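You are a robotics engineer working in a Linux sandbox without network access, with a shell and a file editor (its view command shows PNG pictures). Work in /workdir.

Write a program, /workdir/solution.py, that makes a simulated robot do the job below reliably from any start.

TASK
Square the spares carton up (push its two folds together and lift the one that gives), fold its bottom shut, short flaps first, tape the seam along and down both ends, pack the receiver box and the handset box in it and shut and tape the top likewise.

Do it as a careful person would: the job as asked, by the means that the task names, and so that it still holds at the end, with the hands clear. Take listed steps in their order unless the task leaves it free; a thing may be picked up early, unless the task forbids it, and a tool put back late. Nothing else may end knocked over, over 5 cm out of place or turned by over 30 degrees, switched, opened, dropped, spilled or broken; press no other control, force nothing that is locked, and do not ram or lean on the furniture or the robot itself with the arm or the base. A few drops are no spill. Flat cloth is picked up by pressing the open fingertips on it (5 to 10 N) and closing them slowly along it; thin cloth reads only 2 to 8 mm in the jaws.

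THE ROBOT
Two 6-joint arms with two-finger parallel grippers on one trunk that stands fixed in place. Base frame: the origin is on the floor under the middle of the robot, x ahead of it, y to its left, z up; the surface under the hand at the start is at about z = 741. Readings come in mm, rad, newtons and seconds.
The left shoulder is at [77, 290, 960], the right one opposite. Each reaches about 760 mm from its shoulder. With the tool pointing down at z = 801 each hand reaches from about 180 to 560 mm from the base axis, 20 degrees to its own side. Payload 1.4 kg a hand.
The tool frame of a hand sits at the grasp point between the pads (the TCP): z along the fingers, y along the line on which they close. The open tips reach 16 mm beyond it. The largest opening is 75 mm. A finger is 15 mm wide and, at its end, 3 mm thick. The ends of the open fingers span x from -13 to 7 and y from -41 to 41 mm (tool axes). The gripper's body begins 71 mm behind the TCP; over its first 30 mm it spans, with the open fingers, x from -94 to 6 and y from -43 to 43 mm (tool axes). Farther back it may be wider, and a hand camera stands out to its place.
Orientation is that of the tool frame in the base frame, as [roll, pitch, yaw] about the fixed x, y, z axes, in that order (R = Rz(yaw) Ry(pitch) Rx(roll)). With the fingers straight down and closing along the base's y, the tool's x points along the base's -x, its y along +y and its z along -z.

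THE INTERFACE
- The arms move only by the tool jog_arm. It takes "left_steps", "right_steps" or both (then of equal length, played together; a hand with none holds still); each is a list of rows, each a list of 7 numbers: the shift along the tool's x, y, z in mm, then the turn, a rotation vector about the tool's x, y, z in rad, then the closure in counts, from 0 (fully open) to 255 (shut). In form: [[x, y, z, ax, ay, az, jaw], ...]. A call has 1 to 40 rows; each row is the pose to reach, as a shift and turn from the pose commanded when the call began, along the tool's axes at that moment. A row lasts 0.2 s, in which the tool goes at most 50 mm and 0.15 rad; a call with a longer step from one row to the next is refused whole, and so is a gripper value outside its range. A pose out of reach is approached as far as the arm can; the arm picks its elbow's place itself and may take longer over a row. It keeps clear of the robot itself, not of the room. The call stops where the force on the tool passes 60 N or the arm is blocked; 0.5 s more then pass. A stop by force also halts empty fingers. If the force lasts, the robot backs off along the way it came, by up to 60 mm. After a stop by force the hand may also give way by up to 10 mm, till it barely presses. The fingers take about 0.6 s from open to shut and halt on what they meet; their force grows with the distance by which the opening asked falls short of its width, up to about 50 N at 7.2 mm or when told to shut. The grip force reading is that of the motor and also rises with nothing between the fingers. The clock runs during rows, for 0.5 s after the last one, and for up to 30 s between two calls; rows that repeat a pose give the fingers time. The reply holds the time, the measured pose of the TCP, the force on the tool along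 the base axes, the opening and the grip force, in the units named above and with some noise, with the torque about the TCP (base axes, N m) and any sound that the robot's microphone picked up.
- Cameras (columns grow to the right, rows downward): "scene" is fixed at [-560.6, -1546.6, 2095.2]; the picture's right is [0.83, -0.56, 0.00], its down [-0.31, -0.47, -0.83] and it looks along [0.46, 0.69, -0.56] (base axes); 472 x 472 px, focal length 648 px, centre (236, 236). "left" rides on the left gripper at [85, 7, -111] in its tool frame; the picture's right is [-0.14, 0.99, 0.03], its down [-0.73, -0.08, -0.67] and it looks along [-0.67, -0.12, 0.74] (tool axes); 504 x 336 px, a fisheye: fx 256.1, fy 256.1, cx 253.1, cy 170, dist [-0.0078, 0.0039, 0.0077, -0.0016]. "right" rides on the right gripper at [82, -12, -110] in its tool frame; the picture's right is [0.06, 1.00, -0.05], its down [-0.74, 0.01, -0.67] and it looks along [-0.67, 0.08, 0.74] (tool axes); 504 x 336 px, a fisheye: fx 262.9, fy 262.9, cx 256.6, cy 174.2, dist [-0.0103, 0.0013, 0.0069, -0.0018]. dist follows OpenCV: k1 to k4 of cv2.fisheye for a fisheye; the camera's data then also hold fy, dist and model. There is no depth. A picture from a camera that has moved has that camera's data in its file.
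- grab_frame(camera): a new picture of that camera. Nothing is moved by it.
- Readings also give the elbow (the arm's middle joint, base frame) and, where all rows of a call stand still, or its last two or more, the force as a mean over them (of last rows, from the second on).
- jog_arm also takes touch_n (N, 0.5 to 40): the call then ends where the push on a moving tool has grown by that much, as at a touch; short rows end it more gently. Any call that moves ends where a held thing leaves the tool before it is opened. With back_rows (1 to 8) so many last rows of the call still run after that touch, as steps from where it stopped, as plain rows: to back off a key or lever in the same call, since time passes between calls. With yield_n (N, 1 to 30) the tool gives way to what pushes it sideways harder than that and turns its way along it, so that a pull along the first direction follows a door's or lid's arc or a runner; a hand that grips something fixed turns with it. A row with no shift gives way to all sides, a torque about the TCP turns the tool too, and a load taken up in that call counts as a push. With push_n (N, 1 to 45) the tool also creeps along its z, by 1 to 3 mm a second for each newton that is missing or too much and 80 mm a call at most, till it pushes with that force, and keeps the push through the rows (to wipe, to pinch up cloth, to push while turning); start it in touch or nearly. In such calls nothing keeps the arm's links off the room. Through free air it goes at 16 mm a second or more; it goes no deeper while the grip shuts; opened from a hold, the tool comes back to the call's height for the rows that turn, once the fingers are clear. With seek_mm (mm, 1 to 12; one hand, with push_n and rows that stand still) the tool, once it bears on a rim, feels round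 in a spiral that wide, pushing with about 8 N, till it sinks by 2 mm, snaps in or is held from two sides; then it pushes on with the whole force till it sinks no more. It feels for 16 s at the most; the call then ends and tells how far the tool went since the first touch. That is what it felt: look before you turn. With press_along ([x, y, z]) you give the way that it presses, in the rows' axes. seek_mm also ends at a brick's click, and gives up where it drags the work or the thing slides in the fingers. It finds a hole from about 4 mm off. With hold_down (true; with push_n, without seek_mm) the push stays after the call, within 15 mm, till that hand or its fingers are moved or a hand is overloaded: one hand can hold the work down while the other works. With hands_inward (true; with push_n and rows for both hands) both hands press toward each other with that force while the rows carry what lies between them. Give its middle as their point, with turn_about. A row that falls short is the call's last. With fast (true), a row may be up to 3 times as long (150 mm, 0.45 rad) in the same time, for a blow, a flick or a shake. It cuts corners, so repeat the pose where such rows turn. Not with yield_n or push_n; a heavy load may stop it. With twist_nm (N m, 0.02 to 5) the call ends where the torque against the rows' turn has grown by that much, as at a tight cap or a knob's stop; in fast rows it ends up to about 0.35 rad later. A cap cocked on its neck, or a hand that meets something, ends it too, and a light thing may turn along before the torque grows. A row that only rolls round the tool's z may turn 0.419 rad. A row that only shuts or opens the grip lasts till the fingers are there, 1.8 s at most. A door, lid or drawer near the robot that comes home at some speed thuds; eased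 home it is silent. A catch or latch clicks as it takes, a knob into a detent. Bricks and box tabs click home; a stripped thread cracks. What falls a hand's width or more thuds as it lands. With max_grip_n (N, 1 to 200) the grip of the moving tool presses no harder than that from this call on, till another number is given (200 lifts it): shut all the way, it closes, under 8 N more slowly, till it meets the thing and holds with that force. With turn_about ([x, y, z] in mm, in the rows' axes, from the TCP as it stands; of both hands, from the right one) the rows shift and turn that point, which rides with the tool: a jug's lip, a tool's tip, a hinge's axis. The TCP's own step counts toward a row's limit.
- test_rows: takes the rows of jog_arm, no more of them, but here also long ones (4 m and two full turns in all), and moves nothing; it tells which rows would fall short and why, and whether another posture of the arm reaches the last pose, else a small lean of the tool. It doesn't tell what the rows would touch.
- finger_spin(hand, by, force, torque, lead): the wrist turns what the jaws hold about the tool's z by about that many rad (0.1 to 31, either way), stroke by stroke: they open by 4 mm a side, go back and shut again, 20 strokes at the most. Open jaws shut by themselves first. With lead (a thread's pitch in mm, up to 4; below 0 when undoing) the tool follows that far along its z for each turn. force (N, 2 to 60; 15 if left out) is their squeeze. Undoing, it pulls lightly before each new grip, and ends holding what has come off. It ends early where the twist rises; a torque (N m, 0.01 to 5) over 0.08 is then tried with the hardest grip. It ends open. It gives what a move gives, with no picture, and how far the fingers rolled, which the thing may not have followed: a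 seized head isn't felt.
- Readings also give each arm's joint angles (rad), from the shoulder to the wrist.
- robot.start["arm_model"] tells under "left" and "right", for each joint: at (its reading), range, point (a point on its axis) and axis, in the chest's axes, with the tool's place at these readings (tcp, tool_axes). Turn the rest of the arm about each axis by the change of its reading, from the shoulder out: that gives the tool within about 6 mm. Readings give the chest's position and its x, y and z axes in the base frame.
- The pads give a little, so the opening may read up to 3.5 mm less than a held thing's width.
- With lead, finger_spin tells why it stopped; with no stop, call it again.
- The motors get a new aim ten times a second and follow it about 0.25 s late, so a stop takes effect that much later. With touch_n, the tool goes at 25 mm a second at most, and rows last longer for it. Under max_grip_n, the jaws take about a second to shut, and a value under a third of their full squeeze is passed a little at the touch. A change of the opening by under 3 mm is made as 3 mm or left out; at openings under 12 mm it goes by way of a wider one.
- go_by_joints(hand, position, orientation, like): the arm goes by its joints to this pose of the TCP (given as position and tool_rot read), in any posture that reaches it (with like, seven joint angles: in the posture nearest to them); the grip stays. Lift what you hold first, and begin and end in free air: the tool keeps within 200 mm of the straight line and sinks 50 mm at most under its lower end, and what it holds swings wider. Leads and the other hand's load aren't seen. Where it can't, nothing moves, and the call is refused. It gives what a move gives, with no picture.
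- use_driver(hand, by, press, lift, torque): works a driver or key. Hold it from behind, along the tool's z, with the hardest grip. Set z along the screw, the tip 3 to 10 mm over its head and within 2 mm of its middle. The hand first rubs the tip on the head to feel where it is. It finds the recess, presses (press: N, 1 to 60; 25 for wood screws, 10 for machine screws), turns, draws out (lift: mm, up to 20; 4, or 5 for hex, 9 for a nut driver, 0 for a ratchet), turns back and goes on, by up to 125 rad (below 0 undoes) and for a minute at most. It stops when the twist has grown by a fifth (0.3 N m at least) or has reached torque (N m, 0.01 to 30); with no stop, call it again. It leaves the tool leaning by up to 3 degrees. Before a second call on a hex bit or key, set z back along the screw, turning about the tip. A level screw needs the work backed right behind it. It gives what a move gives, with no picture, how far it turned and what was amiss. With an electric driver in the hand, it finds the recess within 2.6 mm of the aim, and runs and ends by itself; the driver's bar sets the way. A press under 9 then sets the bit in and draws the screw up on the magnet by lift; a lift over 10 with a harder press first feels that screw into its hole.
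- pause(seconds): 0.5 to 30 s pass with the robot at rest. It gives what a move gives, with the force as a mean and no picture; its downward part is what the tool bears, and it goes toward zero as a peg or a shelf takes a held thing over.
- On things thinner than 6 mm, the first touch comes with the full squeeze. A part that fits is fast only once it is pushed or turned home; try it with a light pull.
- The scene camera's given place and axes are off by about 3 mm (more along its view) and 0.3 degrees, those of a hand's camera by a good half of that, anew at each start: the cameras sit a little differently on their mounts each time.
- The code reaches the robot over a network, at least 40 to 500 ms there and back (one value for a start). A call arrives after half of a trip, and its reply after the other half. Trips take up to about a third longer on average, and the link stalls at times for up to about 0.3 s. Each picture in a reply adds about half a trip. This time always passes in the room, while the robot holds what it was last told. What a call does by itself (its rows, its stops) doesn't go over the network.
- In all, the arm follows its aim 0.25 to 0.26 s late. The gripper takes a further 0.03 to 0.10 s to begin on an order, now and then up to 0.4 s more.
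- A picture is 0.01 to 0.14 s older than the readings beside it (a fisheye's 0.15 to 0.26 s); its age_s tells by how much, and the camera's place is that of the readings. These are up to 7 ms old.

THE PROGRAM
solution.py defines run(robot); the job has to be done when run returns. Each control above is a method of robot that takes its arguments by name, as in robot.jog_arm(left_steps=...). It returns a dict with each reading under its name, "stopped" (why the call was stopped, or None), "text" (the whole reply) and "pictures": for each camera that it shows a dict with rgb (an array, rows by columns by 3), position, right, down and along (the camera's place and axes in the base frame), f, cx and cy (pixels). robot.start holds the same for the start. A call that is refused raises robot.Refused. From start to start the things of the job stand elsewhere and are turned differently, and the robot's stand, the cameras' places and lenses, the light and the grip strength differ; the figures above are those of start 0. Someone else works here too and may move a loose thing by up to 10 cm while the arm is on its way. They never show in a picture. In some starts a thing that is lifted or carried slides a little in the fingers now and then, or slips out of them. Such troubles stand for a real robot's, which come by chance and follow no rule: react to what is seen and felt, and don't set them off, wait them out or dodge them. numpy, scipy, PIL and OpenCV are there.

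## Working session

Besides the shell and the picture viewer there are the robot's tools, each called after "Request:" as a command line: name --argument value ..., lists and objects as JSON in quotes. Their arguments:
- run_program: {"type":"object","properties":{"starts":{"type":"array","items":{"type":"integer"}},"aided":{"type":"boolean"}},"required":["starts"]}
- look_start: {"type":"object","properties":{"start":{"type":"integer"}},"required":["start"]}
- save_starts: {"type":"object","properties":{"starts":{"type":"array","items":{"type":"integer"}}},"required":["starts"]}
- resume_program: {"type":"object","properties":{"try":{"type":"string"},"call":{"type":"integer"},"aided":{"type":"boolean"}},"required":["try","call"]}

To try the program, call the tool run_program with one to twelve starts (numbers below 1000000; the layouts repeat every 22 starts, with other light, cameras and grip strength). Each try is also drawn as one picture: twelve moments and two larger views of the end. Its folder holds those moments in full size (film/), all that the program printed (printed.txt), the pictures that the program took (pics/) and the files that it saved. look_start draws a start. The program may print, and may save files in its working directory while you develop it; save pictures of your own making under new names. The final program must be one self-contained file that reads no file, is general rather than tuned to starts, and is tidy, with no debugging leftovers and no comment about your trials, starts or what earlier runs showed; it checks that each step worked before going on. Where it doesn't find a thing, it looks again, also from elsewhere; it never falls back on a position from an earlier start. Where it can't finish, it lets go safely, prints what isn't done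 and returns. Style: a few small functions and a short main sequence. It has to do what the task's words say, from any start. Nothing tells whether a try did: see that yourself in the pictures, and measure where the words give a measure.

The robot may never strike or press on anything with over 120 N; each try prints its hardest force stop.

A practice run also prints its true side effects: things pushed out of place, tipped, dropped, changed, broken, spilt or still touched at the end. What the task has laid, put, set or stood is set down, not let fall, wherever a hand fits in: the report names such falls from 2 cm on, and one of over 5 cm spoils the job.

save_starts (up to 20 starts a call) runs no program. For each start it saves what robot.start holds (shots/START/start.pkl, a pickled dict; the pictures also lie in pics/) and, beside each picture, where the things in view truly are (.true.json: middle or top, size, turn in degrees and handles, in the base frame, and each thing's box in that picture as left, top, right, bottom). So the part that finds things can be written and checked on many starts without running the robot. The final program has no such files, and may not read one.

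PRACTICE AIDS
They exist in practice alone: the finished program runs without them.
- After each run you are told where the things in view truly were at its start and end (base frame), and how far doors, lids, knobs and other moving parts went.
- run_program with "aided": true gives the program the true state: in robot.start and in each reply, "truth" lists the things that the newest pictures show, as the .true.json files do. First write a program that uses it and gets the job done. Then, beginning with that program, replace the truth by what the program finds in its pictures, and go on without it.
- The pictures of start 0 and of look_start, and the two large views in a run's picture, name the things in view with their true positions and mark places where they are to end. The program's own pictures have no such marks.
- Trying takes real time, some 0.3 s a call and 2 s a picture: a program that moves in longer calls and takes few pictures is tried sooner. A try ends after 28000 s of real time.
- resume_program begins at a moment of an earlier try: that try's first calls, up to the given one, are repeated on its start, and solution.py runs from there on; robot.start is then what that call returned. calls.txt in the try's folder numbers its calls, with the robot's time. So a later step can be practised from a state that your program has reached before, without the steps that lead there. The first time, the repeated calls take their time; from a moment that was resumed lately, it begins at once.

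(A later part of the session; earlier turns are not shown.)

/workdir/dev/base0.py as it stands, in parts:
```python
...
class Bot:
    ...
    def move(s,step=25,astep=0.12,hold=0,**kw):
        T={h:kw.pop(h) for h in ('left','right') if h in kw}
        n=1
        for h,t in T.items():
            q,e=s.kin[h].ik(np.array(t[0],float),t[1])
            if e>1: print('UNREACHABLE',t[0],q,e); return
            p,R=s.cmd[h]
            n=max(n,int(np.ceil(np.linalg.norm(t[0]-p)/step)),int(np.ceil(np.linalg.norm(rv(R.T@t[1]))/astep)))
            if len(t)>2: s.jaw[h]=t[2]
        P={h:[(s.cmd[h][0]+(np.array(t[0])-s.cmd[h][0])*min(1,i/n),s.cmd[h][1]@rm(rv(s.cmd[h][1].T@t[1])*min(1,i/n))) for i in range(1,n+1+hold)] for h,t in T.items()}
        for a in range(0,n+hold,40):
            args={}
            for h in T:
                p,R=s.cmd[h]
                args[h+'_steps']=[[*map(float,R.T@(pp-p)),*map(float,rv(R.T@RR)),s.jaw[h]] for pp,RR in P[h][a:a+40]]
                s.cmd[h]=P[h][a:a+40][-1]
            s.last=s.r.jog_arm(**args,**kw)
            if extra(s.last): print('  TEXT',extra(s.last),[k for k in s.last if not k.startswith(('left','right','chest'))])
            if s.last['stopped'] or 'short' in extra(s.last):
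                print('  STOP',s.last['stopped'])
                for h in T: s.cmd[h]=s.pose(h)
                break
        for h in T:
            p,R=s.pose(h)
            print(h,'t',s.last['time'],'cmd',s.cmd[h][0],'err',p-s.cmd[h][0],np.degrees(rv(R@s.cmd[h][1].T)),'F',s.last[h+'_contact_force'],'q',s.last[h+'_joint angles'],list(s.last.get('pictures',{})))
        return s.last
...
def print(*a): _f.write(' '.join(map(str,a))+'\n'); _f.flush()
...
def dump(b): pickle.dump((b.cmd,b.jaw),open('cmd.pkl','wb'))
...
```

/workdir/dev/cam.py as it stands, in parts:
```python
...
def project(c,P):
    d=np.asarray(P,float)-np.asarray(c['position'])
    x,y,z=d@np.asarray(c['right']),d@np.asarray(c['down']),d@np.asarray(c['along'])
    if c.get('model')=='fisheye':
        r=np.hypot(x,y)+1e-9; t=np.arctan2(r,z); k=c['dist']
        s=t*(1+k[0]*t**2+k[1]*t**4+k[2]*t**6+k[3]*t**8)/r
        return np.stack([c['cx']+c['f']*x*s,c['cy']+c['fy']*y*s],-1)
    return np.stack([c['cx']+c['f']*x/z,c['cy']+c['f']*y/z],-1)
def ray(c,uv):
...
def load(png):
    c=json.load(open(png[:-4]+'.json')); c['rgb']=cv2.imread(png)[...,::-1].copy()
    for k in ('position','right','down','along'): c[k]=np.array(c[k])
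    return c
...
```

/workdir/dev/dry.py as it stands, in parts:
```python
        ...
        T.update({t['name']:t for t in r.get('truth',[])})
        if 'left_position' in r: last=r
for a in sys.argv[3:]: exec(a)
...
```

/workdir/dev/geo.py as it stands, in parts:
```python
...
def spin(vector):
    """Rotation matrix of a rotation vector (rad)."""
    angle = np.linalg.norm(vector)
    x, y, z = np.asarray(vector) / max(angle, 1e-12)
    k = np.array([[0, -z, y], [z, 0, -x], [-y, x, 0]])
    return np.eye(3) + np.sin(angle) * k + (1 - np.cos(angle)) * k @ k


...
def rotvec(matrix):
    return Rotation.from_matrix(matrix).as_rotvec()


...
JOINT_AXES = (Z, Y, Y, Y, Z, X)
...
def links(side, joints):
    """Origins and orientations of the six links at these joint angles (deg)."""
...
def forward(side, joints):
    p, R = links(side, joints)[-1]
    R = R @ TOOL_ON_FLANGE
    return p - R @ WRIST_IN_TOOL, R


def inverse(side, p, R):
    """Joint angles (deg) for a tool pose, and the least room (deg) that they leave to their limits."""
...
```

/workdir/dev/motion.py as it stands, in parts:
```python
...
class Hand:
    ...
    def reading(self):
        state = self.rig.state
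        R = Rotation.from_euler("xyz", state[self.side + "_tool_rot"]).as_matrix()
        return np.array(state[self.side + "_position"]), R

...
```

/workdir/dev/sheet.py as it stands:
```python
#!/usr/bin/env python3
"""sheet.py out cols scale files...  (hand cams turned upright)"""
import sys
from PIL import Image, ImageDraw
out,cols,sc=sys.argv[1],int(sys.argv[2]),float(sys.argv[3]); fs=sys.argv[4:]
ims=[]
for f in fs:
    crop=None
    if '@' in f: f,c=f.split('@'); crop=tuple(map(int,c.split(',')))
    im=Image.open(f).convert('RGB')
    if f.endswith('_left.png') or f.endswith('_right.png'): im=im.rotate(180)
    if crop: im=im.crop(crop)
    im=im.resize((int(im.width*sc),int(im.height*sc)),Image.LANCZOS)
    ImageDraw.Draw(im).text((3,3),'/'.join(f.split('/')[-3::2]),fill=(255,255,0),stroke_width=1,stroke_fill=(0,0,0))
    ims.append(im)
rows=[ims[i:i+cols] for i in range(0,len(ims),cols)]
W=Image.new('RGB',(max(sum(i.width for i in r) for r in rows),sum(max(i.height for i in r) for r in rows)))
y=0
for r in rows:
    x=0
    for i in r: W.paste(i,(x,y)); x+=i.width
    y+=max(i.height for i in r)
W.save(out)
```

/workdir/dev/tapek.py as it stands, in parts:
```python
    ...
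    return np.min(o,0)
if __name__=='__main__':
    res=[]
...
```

Request:
run_program --starts '[0,5,9,18]' --aided true

```text
start 0: the program ran to its end; ended at 80 s after 76 calls; force stops 0; side effects: none; picture: runs/054_start0/film.png
truly, at the start (base frame, mm): spares carton middle [463.0, -87.0, 743.0], turned -50.0 degrees; receiver box middle [378.0, 126.0, 759.0], turned 130.0 degrees; spares carton inside top [429.0, -115.0, 814.0], turned -50.0 degrees; handset box middle [335.0, 259.0, 756.0], turned -109.0 degrees; spares carton left wall middle [444.0, -64.0, 749.0], turned to 2.0 degrees (shut 90.0, open 0.0); blue tape gun middle [470.0, -513.0, 770.0], turned 56.0 degrees; spares carton left top flap middle [507.0, -11.0, 749.0], turned to 0.0 degrees (shut 90.0, open 0.0); spares carton left bottom flap middle [381.0, -117.0, 749.0], turned to 0.0 degrees (shut 90.0, open 0.0); spares carton front top flap middle [530.0, -32.0, 743.0], turned to 0.0 degrees (shut 90.0, open 0.0); spares carton front bottom flap middle [397.0, -142.0, 743.0], turned to 0.0 degrees (shut 90.0, open 0.0); spares carton back bottom flap middle [487.0, -250.0, 751.0], turned to 0.0 degrees (shut 90.0, open 0.0)
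truly, at the end (base frame, mm): spares carton middle [463.0, -87.0, 743.0], turned -50.0 degrees; receiver box middle [378.0, 126.0, 759.0], turned 130.0 degrees; spares carton inside top [429.0, -115.0, 814.0], turned -50.0 degrees; handset box middle [335.0, 259.0, 756.0], turned -109.0 degrees; spares carton left bottom flap middle [381.0, -117.0, 749.0], turned to 0.0 degrees (shut 90.0, open 0.0); spares carton front bottom flap middle [397.0, -142.0, 743.0], turned to 0.0 degrees (shut 90.0, open 0.0); spares carton left wall middle [444.0, -64.0, 749.0], turned to 2.0 degrees (shut 90.0, open 0.0); spares carton back bottom flap middle [487.0, -250.0, 751.0], turned to 0.0 degrees (shut 90.0, open 0.0); spares carton right bottom flap middle [509.0, -270.0, 745.0], turned to -0.0 degrees (shut 90.0, open 0.0); spares carton back wall middle [553.0, -194.0, 751.0], turned to 178.0 degrees (shut 90.0, open 0.0); spares carton left top flap middle [507.0, -11.0, 749.0], turned to 0.0 degrees (shut 90.0, open 0.0); spares carton front top flap middle [530.0, -32.0, 743.0], turned to 0.0 degrees (shut 90.0, open 0.0); spares carton back top flap middle [619.0, -139.0, 751.0], turned to 0.0 degrees (shut 90.0, open 0.0); blue tape gun middle [470.0, -513.0, 770.0], turned 56.0 degrees
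truly, parts that move: spares carton left wall turns from 90 (shut) to 0 (open) degrees: 2 at the start, 2 to 2 on the way, 2 at the end; spares carton left top flap turns from 90 (shut) to 0 (open) degrees: 0 at the start, 0 to 0 on the way, 0 at the end; spares carton left bottom flap turns from 90 (shut) to 0 (open) degrees: 0 at the start, 0 to 0 on the way, 0 at the end; spares carton front top flap turns from 90 (shut) to 0 (open) degrees: 0 at the start, 0 to 0 on the way, 0 at the end; spares carton front bottom flap turns from 90 (shut) to 0 (open) degrees: 0 at the start, 0 to 0 on the way, 0 at the end; spares carton back bottom flap turns from 90 (shut) to 0 (open) degrees: 0 at the start, 0 to 0 on the way, 0 at the end; spares carton back wall turns from 90 (shut) to 0 (open) degrees: 178 at the start, 178 to 178 on the way, 178 at the end; spares carton back top flap turns from 90 (shut) to 0 (open) degrees: 0 at the start, 0 to 0 on the way, 0 at the end

start 5: the program ran to its end; ended at 70 s after 76 calls; force stops 0; side effects: none; picture: runs/054_start5/film.png
truly, at the start (base frame, mm): spares carton middle [544.0, -252.0, 740.0], turned -98.0 degrees; receiver box middle [484.0, -12.0, 757.0], turned 19.0 degrees; spares carton inside top [500.0, -245.0, 811.0], turned -98.0 degrees; handset box middle [663.0, 89.0, 754.0], turned -134.0 degrees; spares carton front bottom flap middle [459.0, -240.0, 740.0], turned to 0.0 degrees (shut 90.0, open 0.0); spares carton left bottom flap middle [467.0, -210.0, 746.0], turned to 0.0 degrees (shut 90.0, open 0.0); spares carton back bottom flap middle [439.0, -378.0, 749.0], turned to 0.0 degrees (shut 90.0, open 0.0); spares carton left wall middle [548.0, -222.0, 746.0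], turned to 2.0 degrees (shut 90.0, open 0.0); spares carton back wall middle [524.0, -390.0, 749.0], turned to 178.0 degrees (shut 90.0, open 0.0); spares carton left top flap middle [630.0, -234.0, 746.0], turned to 0.0 degrees (shut 90.0, open 0.0); spares carton front top flap middle [630.0, -264.0, 740.0], turned to 0.0 degrees (shut 90.0, open 0.0); spares carton back top flap middle [610.0, -402.0, 749.0], turned to 0.0 degrees (shut 90.0, open 0.0)
truly, at the end (base frame, mm): spares carton middle [544.0, -252.0, 740.0], turned -98.0 degrees; receiver box middle [484.0, -12.0, 757.0], turned 19.0 degrees; spares carton inside top [500.0, -245.0, 811.0], turned -98.0 degrees; handset box middle [663.0, 89.0, 754.0], turned -134.0 degrees; spares carton left bottom flap middle [467.0, -210.0, 746.0], turned to 0.0 degrees (shut 90.0, open 0.0); spares carton front bottom flap middle [459.0, -240.0, 740.0], turned to 0.0 degrees (shut 90.0, open 0.0); spares carton back bottom flap middle [439.0, -378.0, 749.0], turned to 0.0 degrees (shut 90.0, open 0.0); spares carton left wall middle [548.0, -222.0, 746.0], turned to 2.0 degrees (shut 90.0, open 0.0); spares carton right bottom flap middle [439.0, -408.0, 742.0], turned to -0.0 degrees (shut 90.0, open 0.0); spares carton back wall middle [524.0, -390.0, 749.0], turned to 178.0 degrees (shut 90.0, open 0.0); spares carton left top flap middle [630.0, -234.0, 746.0], turned to 0.0 degrees (shut 90.0, open 0.0); spares carton front top flap middle [630.0, -264.0, 740.0], turned to 0.0 degrees (shut 90.0, open 0.0); spares carton back top flap middle [610.0, -402.0, 749.0], turned to 0.0 degrees (shut 90.0, open 0.0)
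truly, parts that move: spares carton front bottom flap turns from 90 (shut) to 0 (open) degrees: 0 at the start, 0 to 0 on the way, 0 at the end; spares carton left bottom flap turns from 90 (shut) to 0 (open) degrees: 0 at the start, 0 to 0 on the way, 0 at the end; spares carton back bottom flap turns from 90 (shut) to 0 (open) degrees: 0 at the start, 0 to 0 on the way, 0 at the end; spares carton left wall turns from 90 (shut) to 0 (open) degrees: 2 at the start, 2 to 2 on the way, 2 at the end; spares carton back wall turns from 90 (shut) to 0 (open) degrees: 178 at the start, 178 to 178 on the way, 178 at the end; spares carton left top flap turns from 90 (shut) to 0 (open) degrees: 0 at the start, 0 to 0 on the way, 0 at the end; spares carton front top flap turns from 90 (shut) to 0 (open) degrees: 0 at the start, 0 to 0 on the way, 0 at the end; spares carton back top flap turns from 90 (shut) to 0 (open) degrees: 0 at the start, 0 to 0 on the way, 0 at the end

start 9: the program ran to its end; ended at 66 s after 76 calls; force stops 0; side effects: none; picture: runs/054_start9/film.png
truly, at the start (base frame, mm): spares carton middle [450.0, -85.0, 744.0], turned -69.0 degrees; receiver box middle [386.0, 134.0, 759.0], turned -41.0 degrees; spares carton inside top [408.0, -101.0, 816.0], turned -69.0 degrees; handset box middle [598.0, 100.0, 756.0], turned 53.0 degrees; spares carton back bottom flap middle [420.0, -247.0, 753.0], turned to 0.0 degrees (shut 90.0, open 0.0); spares carton front bottom flap middle [369.0, -116.0, 744.0], turned to 0.0 degrees (shut 90.0, open 0.0); spares carton back wall middle [501.0, -215.0, 753.0], turned to 178.0 degrees (shut 90.0, open 0.0); spares carton left bottom flap middle [362.0, -87.0, 750.0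], turned to 0.0 degrees (shut 90.0, open 0.0); spares carton right wall middle [512.0, -243.0, 746.0], turned to 2.0 degrees (shut 90.0, open 0.0); spares carton left wall middle [439.0, -57.0, 750.0], turned to 2.0 degrees (shut 90.0, open 0.0); spares carton back top flap middle [581.0, -184.0, 753.0], turned to 0.0 degrees (shut 90.0, open 0.0); spares carton front top flap middle [530.0, -53.0, 744.0], turned to 0.0 degrees (shut 90.0, open 0.0); spares carton left top flap middle [515.0, -27.0, 750.0], turned to 0.0 degrees (shut 90.0, open 0.0); blue tape gun middle [591.0, -473.0, 771.0], turned -16.0 degrees
truly, at the end (base frame, mm): spares carton middle [450.0, -85.0, 744.0], turned -69.0 degrees; receiver box middle [386.0, 134.0, 759.0], turned -41.0 degrees; spares carton inside top [408.0, -101.0, 816.0], turned -69.0 degrees; handset box middle [598.0, 100.0, 756.0], turned 53.0 degrees; spares carton front bottom flap middle [369.0, -116.0, 744.0], turned to 0.0 degrees (shut 90.0, open 0.0); spares carton left bottom flap middle [362.0, -87.0, 750.0], turned to 0.0 degrees (shut 90.0, open 0.0); spares carton back bottom flap middle [420.0, -247.0, 753.0], turned to 0.0 degrees (shut 90.0, open 0.0); spares carton right bottom flap middle [435.0, -273.0, 746.0], turned to -0.0 degrees (shut 90.0, open 0.0); spares carton left wall middle [439.0, -57.0, 750.0], turned to 2.0 degrees (shut 90.0, open 0.0); spares carton back wall middle [501.0, -215.0, 753.0], turned to 178.0 degrees (shut 90.0, open 0.0); spares carton right wall middle [512.0, -243.0, 746.0], turned to 2.0 degrees (shut 90.0, open 0.0); spares carton left top flap middle [515.0, -27.0, 750.0], turned to 0.0 degrees (shut 90.0, open 0.0); spares carton front top flap middle [530.0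, -53.0, 744.0], turned to 0.0 degrees (shut 90.0, open 0.0); spares carton back top flap middle [581.0, -184.0, 753.0], turned to 0.0 degrees (shut 90.0, open 0.0)
truly, parts that move: spares carton back bottom flap turns from 90 (shut) to 0 (open) degrees: 0 at the start, 0 to 0 on the way, 0 at the end; spares carton front bottom flap turns from 90 (shut) to 0 (open) degrees: 0 at the start, 0 to 0 on the way, 0 at the end; spares carton back wall turns from 90 (shut) to 0 (open) degrees: 178 at the start, 178 to 178 on the way, 178 at the end; spares carton left bottom flap turns from 90 (shut) to 0 (open) degrees: 0 at the start, 0 to 0 on the way, 0 at the end; spares carton right wall turns from 90 (shut) to 0 (open) degrees: 2 at the start, 2 to 2 on the way, 2 at the end; spares carton left wall turns from 90 (shut) to 0 (open) degrees: 2 at the start, 2 to 2 on the way, 2 at the end; spares carton back top flap turns from 90 (shut) to 0 (open) degrees: 0 at the start, 0 to 0 on the way, 0 at the end; spares carton front top flap turns from 90 (shut) to 0 (open) degrees: 0 at the start, 0 to 0 on the way, 0 at the end

start 18: the program ran to its end; ended at 76 s after 76 calls; force stops 0; side effects: none; picture: runs/054_start18/film.png
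truly, at the start (base frame, mm): spares carton middle [400.0, -87.0, 737.0], turned -86.0 degrees; receiver box middle [541.0, 118.0, 754.0], turned 78.0 degrees; spares carton inside top [355.0, -90.0, 808.0], turned -86.0 degrees; handset box middle [370.0, 162.0, 751.0], turned 178.0 degrees; spares carton back wall middle [408.0, -227.0, 745.0], turned to 178.0 degrees (shut 90.0, open 0.0); spares carton back bottom flap middle [322.0, -232.0, 745.0], turned to 0.0 degrees (shut 90.0, open 0.0); spares carton front bottom flap middle [314.0, -93.0, 737.0], turned to 0.0 degrees (shut 90.0, open 0.0); spares carton left wall middle [398.0, -57.0, 743.0], turned to 2.0 degrees (shut 90.0, open 0.0); spares carton left bottom flap middle [316.0, -62.0, 743.0], turned to 0.0 degrees (shut 90.0, open 0.0); spares carton back top flap middle [494.0, -222.0, 745.0], turned to 0.0 degrees (shut 90.0, open 0.0); spares carton front top flap middle [486.0, -82.0, 737.0], turned to 0.0 degrees (shut 90.0, open 0.0); spares carton left top flap middle [480.0, -52.0, 743.0], turned to 0.0 degrees (shut 90.0, open 0.0); carton leaflet middle [798.0, -151.0, 868.0], turned -107.0 degrees
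truly, at the end (base frame, mm): spares carton middle [400.0, -87.0, 737.0], turned -86.0 degrees; receiver box middle [541.0, 118.0, 754.0], turned 78.0 degrees; spares carton inside top [355.0, -90.0, 808.0], turned -86.0 degrees; handset box middle [370.0, 162.0, 751.0], turned 178.0 degrees; spares carton back bottom flap middle [322.0, -232.0, 745.0], turned to 0.0 degrees (shut 90.0, open 0.0); spares carton front bottom flap middle [314.0, -93.0, 737.0], turned to 0.0 degrees (shut 90.0, open 0.0); spares carton back wall middle [408.0, -227.0, 745.0], turned to 178.0 degrees (shut 90.0, open 0.0); spares carton left bottom flap middle [316.0, -62.0, 743.0], turned to 0.0 degrees (shut 90.0, open 0.0); spares carton left wall middle [398.0, -57.0, 743.0], turned to 2.0 degrees (shut 90.0, open 0.0); spares carton back top flap middle [494.0, -222.0, 745.0], turned to 0.0 degrees (shut 90.0, open 0.0); spares carton front top flap middle [486.0, -82.0, 737.0], turned to 0.0 degrees (shut 90.0, open 0.0); spares carton left top flap middle [480.0, -52.0, 743.0], turned to 0.0 degrees (shut 90.0, open 0.0); blue tape gun middle [558.0, -539.0, 764.0], turned 61.0 degrees
truly, parts that move: spares carton back wall turns from 90 (shut) to 0 (open) degrees: 178 at the start, 178 to 178 on the way, 178 at the end; spares carton back bottom flap turns from 90 (shut) to 0 (open) degrees: 0 at the start, 0 to 0 on the way, 0 at the end; spares carton front bottom flap turns from 90 (shut) to 0 (open) degrees: 0 at the start, 0 to 0 on the way, 0 at the end; spares carton left wall turns from 90 (shut) to 0 (open) degrees: 2 at the start, 2 to 2 on the way, 2 at the end; spares carton left bottom flap turns from 90 (shut) to 0 (open) degrees: 0 at the start, 0 to 0 on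 the way, 0 at the end; spares carton back top flap turns from 90 (shut) to 0 (open) degrees: 0 at the start, 0 to 0 on the way, 0 at the end; spares carton front top flap turns from 90 (shut) to 0 (open) degrees: 0 at the start, 0 to 0 on the way, 0 at the end; spares carton left top flap turns from 90 (shut) to 0 (open) degrees: 0 at the start, 0 to 0 on the way, 0 at the end
```

```bash
cd /workdir; ls -d runs/* | tail -4; dev/sheet.py v/a.png 5 0.6 $(ls runs/054_start9/pics/*.png | head -30 | tail -25)
```

```text
runs/054_start0
runs/054_start18
runs/054_start5
runs/054_start9
```

View /workdir/v/a.png

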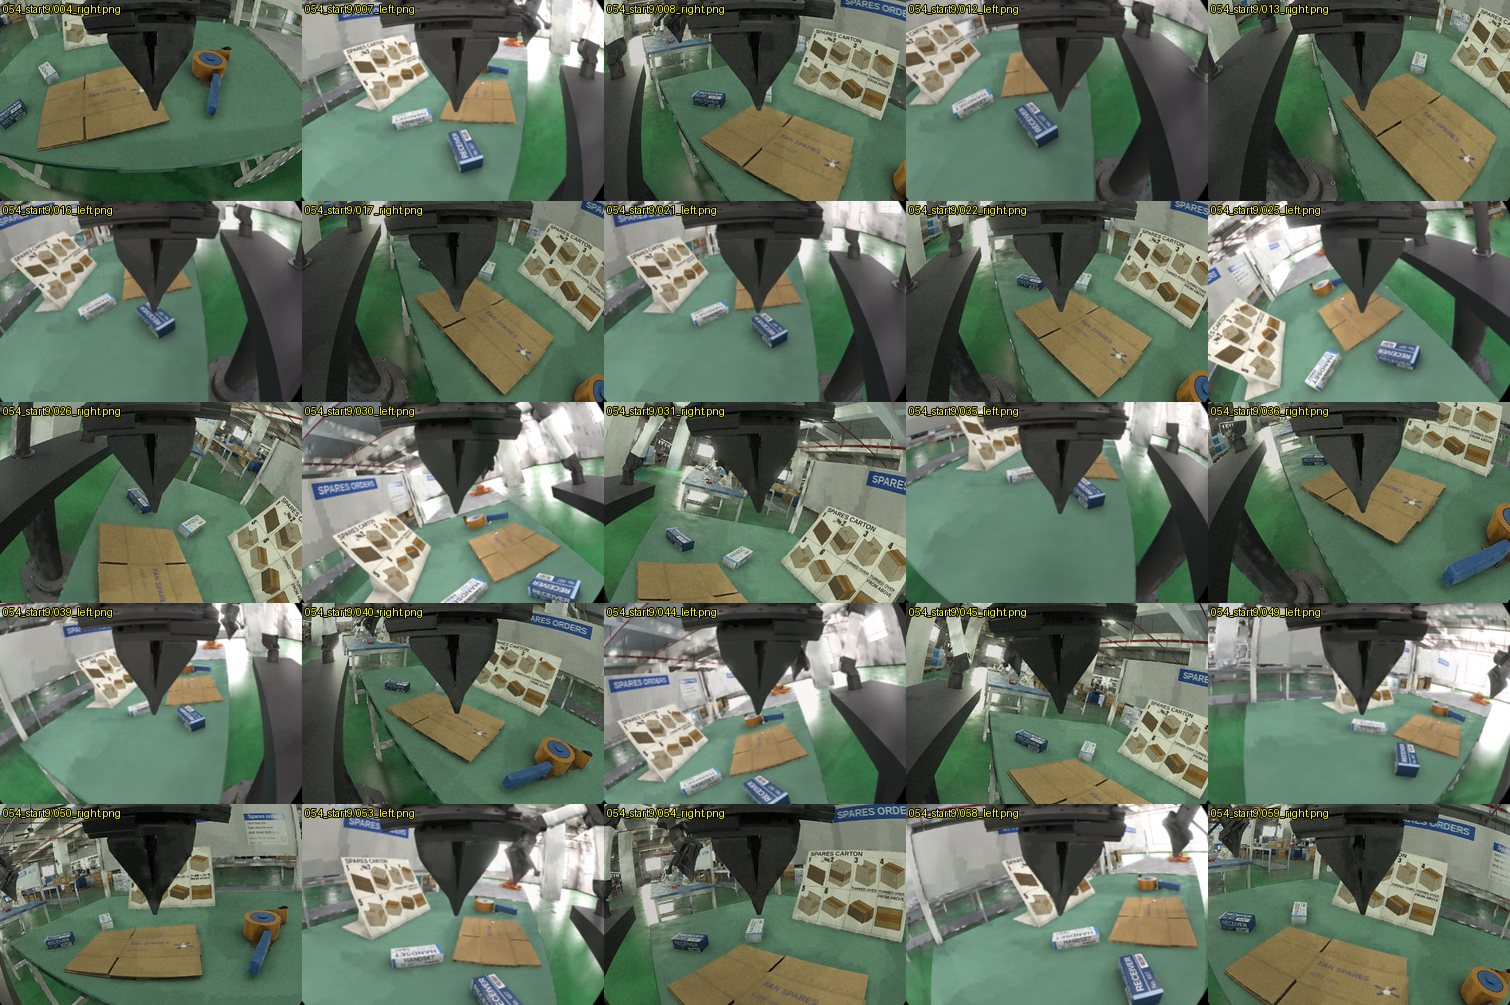

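```bash
cd /workdir/dev && cat > ba.py <<'E'
from cam import *
from geo import *
from scipy.optimize import least_squares
import sys,os,itertools
np.set_printoptions(precision=2,suppress=True,linewidth=220)
def views(run):
    V=[]; last=None
    for n,name,r,p in pickle.load(open(f'/workdir/runs/{run}/rec.pkl','rb')):
        if 'left_position' in r: last=r
        for side in('left','right'):
            if side in p:
                c=dict(p[side]); c['side']=side; c['P']=np.array(last[side+'_position']); c['R']=Rotation.from_euler('xyz',last[side+'_tool_rot']).as_matrix(); c['truth']=r.get('truth',[])
                c['q']=np.degrees(last[side+'_joint angles'])[[0,1,3,4,5,6]]-[0,0,90,0,90,0]; V.append(c)
    return V
def feats(c):
    g=cv2.cvtColor(c['rgb'],cv2.COLOR_RGB2GRAY); g=cv2.createCLAHE(2,(4,4)).apply(g)
    k,d=cv2.SIFT_create(1500,contrastThreshold=.02).detectAndCompute(g,None)
    r=ray(c,np.array([x.pt for x in k])+.25); d=np.sqrt(d/d.sum(1,keepdims=True))
    t=r@c['R']; o=c['R'].T@(c['position']-c['P']); hit=o+t*((15-o[0])/t[:,:1])
    own=(t[:,0]<0)&(hit[:,2]<8)&(abs(hit[:,1])<np.where(hit[:,2]<-58,52,8-.35*hit[:,2]))
    return r[~own],d[~own]
def matches(V):
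    F=[feats(c) for c in V]; M=[]
    for i,j in itertools.combinations(range(len(V)),2):
        S=F[i][1]@F[j][1].T; b=S.argmax(1); top=-np.partition(-S,1,axis=1)[:,:2]
        ok=(1-top[:,0]<.64*(1-top[:,1]))&(S.argmax(0)[b]==np.arange(len(b)))
        M+=[np.r_[i,j,F[i][0][a],F[j][0][b[a]]] for a in np.nonzero(ok)[0]]
    return np.array(M)
def epi(M,dR,C):
    i,j=M[:,0].astype(int),M[:,1].astype(int)
    a=np.einsum('nab,nb->na',dR[i],M[:,2:5]); b=np.einsum('nab,nb->na',dR[j],M[:,5:8]); t=C[j]-C[i]
    ta,tb=np.cross(t,a),np.cross(t,b)
    return 260*(ta*b).sum(1)/np.sqrt((ta*ta).sum(1)+(tb*tb).sum(1))
def poses(V,E):
    """E: per view tool-frame rotation (deg) about TCP and base shift"""
    R=np.array([c['R'] for c in V]); P=np.array([c['P'] for c in V]); C=np.array([c['position'] for c in V])
    dR=Rotation.from_rotvec(np.einsum('nab,nb->na',R,np.radians(E[:,:3]))).as_matrix()
    return dR,P+E[:,3:]+np.einsum('nab,nb->na',dR,C-P)
def solve(V,M,model,sig,x=None,scales=(20,8,3,1,.7)):
    x=np.zeros(len(sig)) if x is None else x; i,j=M[:,0].astype(int),M[:,1].astype(int)
    for s in scales:
      for _ in range(4):
        E=model(x); r=epi(M,*poses(V,E)); w=1/(1+(r/s)**2)**2/s**2
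        JE=np.stack([(model(x+1e-3*e)-E)/1e-3 for e in np.eye(len(x))],-1); J=np.zeros((len(M),len(x)))
        M2=M.copy(); M2[:,1]+=len(V)
        for k in range(6):
            E2=E.copy(); E2[:,k]+=1e-3
            J+=((epi(M2,*poses(V+V,np.r_[E2,E]))-r)/1e-3)[:,None]*JE[i,k]+((epi(M2,*poses(V+V,np.r_[E,E2]))-r)/1e-3)[:,None]*JE[j,k]
        x=x-np.linalg.solve(J.T@(J*w[:,None])+np.diag(1/sig**2),J.T@(w*r)+x/sig**2)
    return x,epi(M,*poses(V,model(x)))
def data(run):
    f=f'/tmp/ba_{run}.pkl'
    if not os.path.exists(f): V=views(run); pickle.dump((V,matches(V)),open(f,'wb'))
    return pickle.load(open(f,'rb'))
if __name__=='__main__':
  for run in sys.argv[1:]:
    V,M=data(run); s=np.array([c['side']=='right' for c in V]).astype(int); R=np.array([c['R'] for c in V])
    cross=s[M[:,0].astype(int)]!=s[M[:,1].astype(int)]
    def rep(n,r): print(run,n,len(r),'in1 %d in.5 %d cross %d'%((abs(r)<1).sum(),(abs(r)<.5).sum(),(abs(r[cross])<1).sum()))
    const=lambda x:np.c_[x.reshape(2,6)[s,:3],np.einsum('nab,nb->na',R,x.reshape(2,6)[s,3:])]
    x,r=solve(V,M,const,np.full(12,5.)); rep('const',r); print(x)
    def joint(x):
        E=[]
        for c,k in zip(V,s):
            p0,R0=forward(c['side'],c['q']); p,R1=forward(c['side'],c['q']+x.reshape(2,6)[k]); E.append(np.r_[np.degrees(rotvec(R0.T@R1)),p-p0])
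        return np.array(E)
    y,r=solve(V,M,joint,np.full(12,3.)); rep('joint',r); print(y)
    y,r=solve(V,M,lambda z:const(z[:12])+joint(z[12:]),np.r_[np.full(12,5.),np.full(12,2.)]); rep('both',r); print(y)
    z,r=solve(V,M,lambda z:const(y[:12])+joint(y[12:])+z.reshape(-1,6),np.tile([.5,.5,.5,2,2,2],len(V)),scales=(3,1,.7)); rep('free',r); print(z.reshape(-1,6).std(0))
    pickle.dump(const(y[:12])+joint(y[12:])+z.reshape(-1,6),open(f'/tmp/free_{run}.pkl','wb'))
E
time python3 ba.py 054_start0 054_start5 054_start9 054_start18
```

```text
054_start0 const 43353 in1 11928 in.5 6364 cross 4050
[ -0.58   1.45   0.35  -3.18  -5.64   0.35   0.21  -0.58  -3.06  -2.92  -0.96 -17.42]
054_start0 joint 43353 in1 15668 in.5 8835 cross 4214
[-0.21 -2.49  1.7   0.8   0.19  0.42 -0.22 -2.16 -4.59  6.88  1.42 -2.93]
054_start0 both 43353 in1 19128 in.5 11250 cross 6209
[ 2.15  3.42 -5.38 -0.04 -0.95 -2.45  0.16 -0.51 -5.33  4.77 -2.4  -4.06 -0.9  -1.21  0.92  0.07  2.39  4.82  0.18 -1.67 -0.09  2.4   0.59  3.2 ]
054_start0 free 43353 in1 30503 in.5 26688 cross 8903
[0.8  0.96 0.74 1.88 3.87 2.45]
054_start5 const 33579 in1 8512 in.5 4774 cross 2001
[-0.1   0.39  3.79 -2.06 -2.21 -4.56 -0.08 -0.1  -1.13 18.53 -4.85 -9.17]
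054_start5 joint 33579 in1 11822 in.5 6547 cross 2992
[ 0.11 -2.35  2.24 -0.11 -0.01  3.87 -0.41 -3.61  2.7   1.57  2.03 -1.65]
054_start5 both 33579 in1 13229 in.5 7677 cross 3433
[ 0.42  0.68  1.81  2.73 -1.09 -2.39  0.39 -1.02 -6.21  5.3  -3.51 -4.83 -0.21 -2.    0.44  1.2   0.64  1.66 -0.19 -2.67  1.23  2.96  1.03  5.39]
054_start5 free 33579 in1 22302 in.5 19531 cross 5337
[0.6  0.85 0.8  1.84 3.01 2.18]
054_start9 const 33772 in1 12198 in.5 6834 cross 2862
[-0.02 -0.19  1.76  4.11 -0.12 -4.16  0.19  0.37 -1.01 -3.24  3.75 -3.59]
054_start9 joint 33772 in1 13305 in.5 7840 cross 3050
[ 0.42 -1.48  0.17  1.6  -0.16  1.55 -0.43 -1.62  0.67  0.94 -0.1  -1.19]
054_start9 both 33772 in1 15175 in.5 8761 cross 3276
[ 1.71  0.18  5.25  2.26 -0.78  0.78  0.15 -0.12 -7.08  1.26 -1.1  -2.   -0.45 -1.1  -0.88  2.48  1.23 -4.21 -0.04 -1.59  0.41  1.42 -0.67  6.24]
054_start9 free 33772 in1 22658 in.5 19300 cross 4489
[0.4  0.47 0.32 1.43 2.28 1.38]
054_start18 const 52789 in1 19089 in.5 10569 cross 5295
[-0.07  0.09 -0.25 -4.24 -1.48 -4.58 -0.41  0.43 -0.55 15.65 -9.66  7.22]
054_start18 joint 52789 in1 25826 in.5 15372 cross 7430
[-0.5   0.43 -1.95  1.2   0.33 -0.26 -0.07 -0.87  1.42  0.27  1.34 -0.46]
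054_start18 both 52789 in1 28643 in.5 17650 cross 8621
[-0.46  0.29 -3.41 -1.02 -0.04 -2.92  0.19 -0.18 -3.52  0.51 -3.67 -5.66 -0.13  0.55 -1.5   0.58 -0.04  3.33 -0.14 -0.    1.48 -0.15  1.02  3.44]
054_start18 free 52789 in1 37286 in.5 32149 cross 11393
[0.3  0.33 0.55 2.59 1.94 2.2 ]
real	3m18.574s
user	3m38.719s
sys	0m15.830s
```

```bash
cd /workdir/dev && cat > ba2.py <<'E'
from ba import *
import matplotlib; matplotlib.use('Agg'); import matplotlib.pyplot as plt
def grav(side,q,com=(-30,0,-95)):
    p,R=forward(side,q); L=links(side,q); W=[((L[1][0]+L[2][0])/2,10,2),((L[2][0]+L[3][0])/2,8,3),(L[4][0]+L[3][1]@[0,0,50],4,4),(p+R@com,8,6)]
    return np.array([sum(L[k][1]@JOINT_AXES[k]@np.cross(c-L[k][0],-w*Z) for c,w,n in W if k<n) for k in range(6)])/1e3
def table(run):
    V,M=data(run); E=pickle.load(open(f'/tmp/free_{run}.pkl','rb')); o={'left':[],'right':[]}; prev={}
    for c,e in zip(V,E):
        q0=inverse(c['side'],c['P'],c['R'])[0]; q1=inverse(c['side'],c['P']+e[3:],c['R']@spin(np.radians(e[:3])))[0]
        o[c['side']].append(np.r_[q0,q1-q0,grav(c['side'],q0),e,np.sign(q0-prev.get(c['side'],q0))]); prev[c['side']]=q0
    return {k:np.array(v) for k,v in o.items()}
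if __name__=='__main__':
  f,ax=plt.subplots(4,6,figsize=(16,9))
  for i,run in enumerate(sys.argv[1:]):
    for side,T in table(run).items():
        for k in range(6):
            for sg,m in((1,'^'),(-1,'v')):
                w=T[:,24+k]==sg; ax[i,k].plot(T[w,12+k] if k else T[w,0],T[w,6+k],m,c='rb'[side=='left'])
        print(run,side,'tcp err mean',T[:,21:24].mean(0),'sd',T[:,21:24].std(0))
  plt.tight_layout(); plt.savefig('../v/a.png',dpi=90)
E
python3 ba2.py 054_start0 054_start5 054_start9 054_start18
```

```text
Traceback (most recent call last):
  File "/workdir/dev/ba2.py", line 2, in <module>
    import matplotlib; matplotlib.use('Agg'); import matplotlib.pyplot as plt
    ^^^^^^^^^^^^^^^^^
ModuleNotFoundError: No module named 'matplotlib'
```

View /workdir/v/a.png

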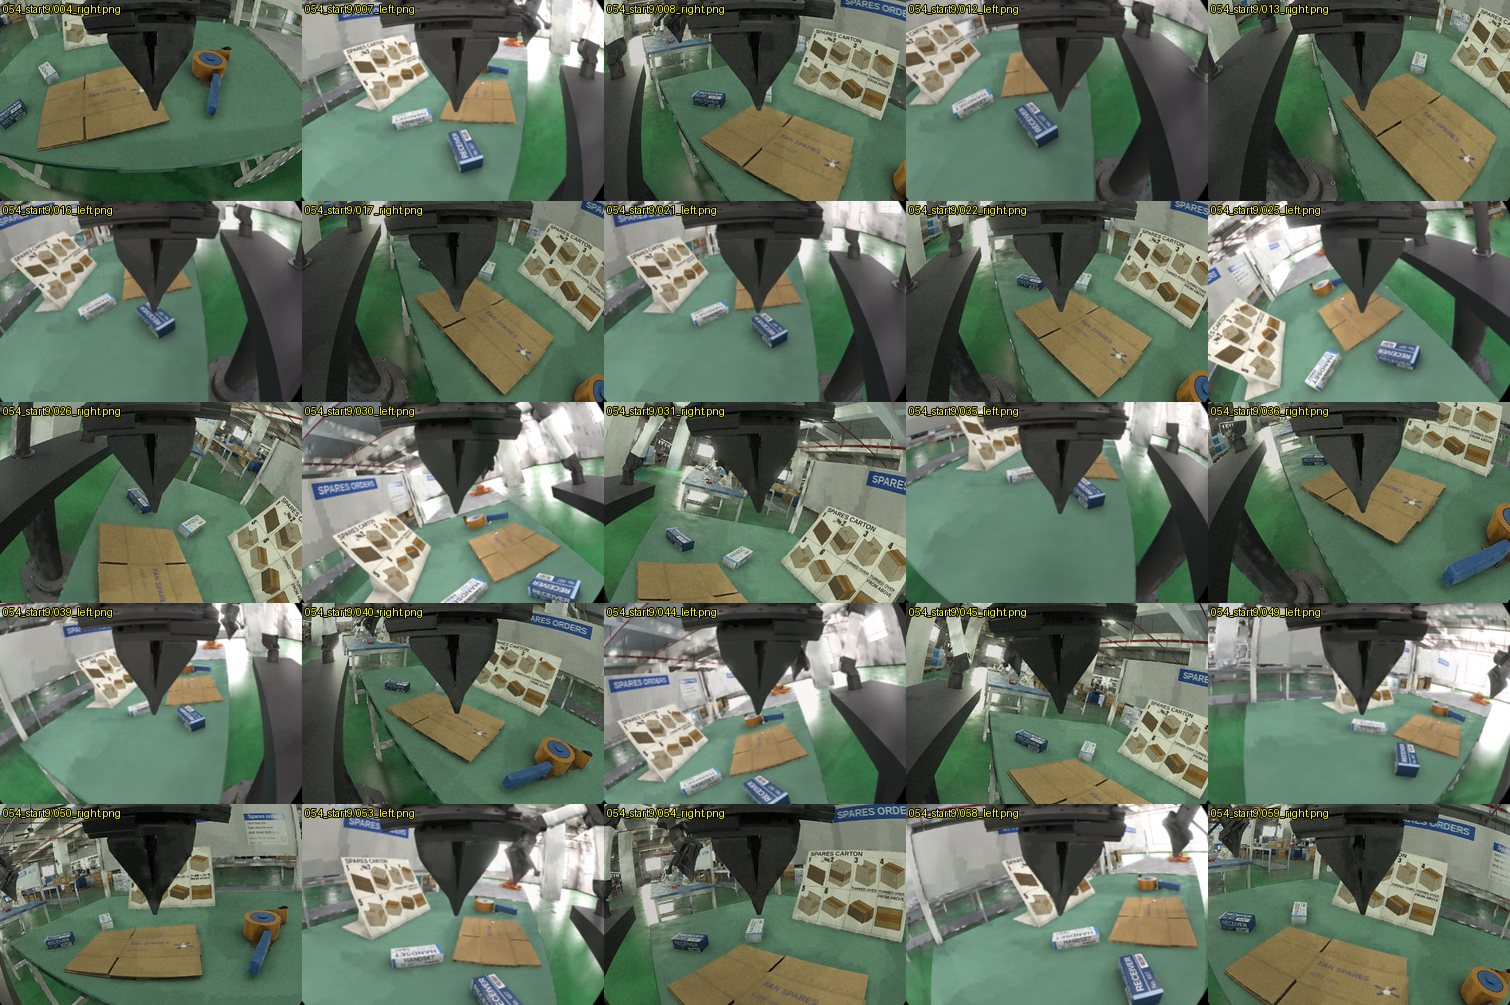

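```bash
cd /workdir/dev && ls ../runs/054_start0/pics | head -8 && cat > plot.py <<'E'
import numpy as np,cv2
def panel(series,w=250,h=200,title=''):
    im=np.full((h,w,3),255,np.uint8); A=np.vstack([np.c_[x,y] for x,y,*_ in series]); lo,hi=A.min(0),A.max(0)+1e-9
    px=lambda x,y:(int(30+(w-36)*(x-lo[0])/(hi[0]-lo[0])),int(h-16-(h-30)*(y-lo[1])/(hi[1]-lo[1])))
    cv2.line(im,px(0,lo[1]),px(0,hi[1]),(200,)*3); cv2.line(im,px(lo[0],0),px(hi[0],0),(200,)*3)
    for x,y,c,*f in series:
        for a,b in zip(x,y): cv2.circle(im,px(a,b),3,c,f[0] if f else -1)
    for t,p in(('%.3g'%hi[1],(0,14)),('%.3g'%lo[1],(0,h-16)),('%.3g'%lo[0],(25,h-3)),('%.3g'%hi[0],(w-35,h-3)),(title,(60,10))): cv2.putText(im,t,p,0,.35,(0,0,0))
    im[:,-1]=0; im[-1]=0; return im
def grid(P,c): cv2.imwrite('/workdir/v/a.png',np.vstack([np.hstack(P[i:i+c]) for i in range(0,len(P),c)]))
E
cat > ba2.py <<'E'
from ba import *
from plot import *
def grav(side,q,com=(-30,0,-95)):
    p,R=forward(side,q); L=links(side,q); W=[((L[1][0]+L[2][0])/2,10,2),((L[2][0]+L[3][0])/2,8,3),(L[4][0]+L[3][1]@[0,0,50],4,4),(p+R@com,8,6)]
    return np.array([sum(L[k][1]@JOINT_AXES[k]@np.cross(c-L[k][0],-w*Z) for c,w,n in W if k<n) for k in range(6)])/1e3
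def regauge(V,E,g):
    P=np.array([c['P'] for c in V]); G=spin(np.radians(g[:3])); o=np.array([400,0,900.]); out=[]
    for c,e in zip(V,E):
        R=c['R']@spin(np.radians(e[:3])); arm=c['R'].T@(c['position']-c['P']); C=c['P']+e[3:]+R@arm
        C=o+g[3:6]+(1+g[6]/100)*G@(C-o); R=G@R; out.append(np.r_[np.degrees(rotvec(c['R'].T@R)),C-R@arm-c['P']])
    return np.array(out)
def table(run):
    V,M=data(run); E=pickle.load(open(f'/tmp/free_{run}.pkl','rb')); o={'left':[],'right':[]}; prev={}
    g=least_squares(lambda g:regauge(V,E,g)[:,3:].ravel(),np.zeros(7)).x; print('gauge',g); E=regauge(V,E,g)
    for c,e in zip(V,E):
        q0=inverse(c['side'],c['P'],c['R'])[0]; q1=inverse(c['side'],c['P']+e[3:],c['R']@spin(np.radians(e[:3])))[0]
        o[c['side']].append(np.r_[q0,q1-q0,grav(c['side'],q0),e,np.sign(q0-prev.get(c['side'],q0-1))]); prev[c['side']]=q0
    return {k:np.array(v) for k,v in o.items()}
if __name__=='__main__':
  P=[]
  for i,run in enumerate(sys.argv[1:]):
    t=table(run)
    for k in range(6): P.append(panel([(T[T[:,24+k]==sg,12+k if k else 0],T[T[:,24+k]==sg,6+k],(255,0,0) if side=='left' else (0,0,255),sg) for side,T in t.items() for sg in(1,-1)],title=f'{run} j{k}'))
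    for side,T in t.items(): print(run,side,'err mean',T[:,18:24].mean(0),'sd',T[:,18:24].std(0))
  grid(P,6)
E
python3 ba2.py 054_start0 054_start5 054_start9 054_start18
```

```text
000_left.json
000_left.png
000_right.json
000_right.png
000_scene.json
000_scene.png
002_scene.json
002_scene.png
gauge [ 0.6   1.23  0.37  7.07  0.08 -1.88 -0.73]
054_start0 left err mean [ 1.04  2.91 -0.79  0.14  0.62 -0.19] sd [1.94 0.8  0.91 1.83 4.35 3.63]
054_start0 right err mean [-1.2   0.05 -1.7  -0.14 -0.62  0.19] sd [0.45 0.84 0.38 1.81 3.07 2.39]
gauge [-0.32  1.79  0.76 11.37  0.15 -3.9  -0.78]
054_start5 left err mean [0.74 1.15 2.37 0.03 0.6  0.12] sd [1.08 0.64 0.59 1.65 2.66 2.75]
054_start5 right err mean [-1.95  0.97 -0.53 -0.03 -0.6  -0.12] sd [1.28 1.23 0.84 1.82 5.41 5.38]
gauge [-0.14  0.99  0.51  6.08  1.   -5.15 -0.13]
054_start9 left err mean [ 1.11  0.26  0.26  0.01  0.42 -0.05] sd [0.58 0.72 0.38 1.13 1.83 2.44]
054_start9 right err mean [-0.15  1.24 -0.71 -0.01 -0.42  0.05] sd [0.85 0.42 0.39 1.57 2.87 2.13]
gauge [-0.97  0.26  0.46  1.74 -0.76 -0.41 -0.25]
054_start18 left err mean [-0.24 -0.32 -0.1  -0.08  0.35  0.38] sd [0.25 0.19 0.22 1.19 1.54 1.24]
054_start18 right err mean [-1.23  0.82 -0.21  0.08 -0.35 -0.38] sd [0.8  0.75 0.53 1.26 2.68 2.84]
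```

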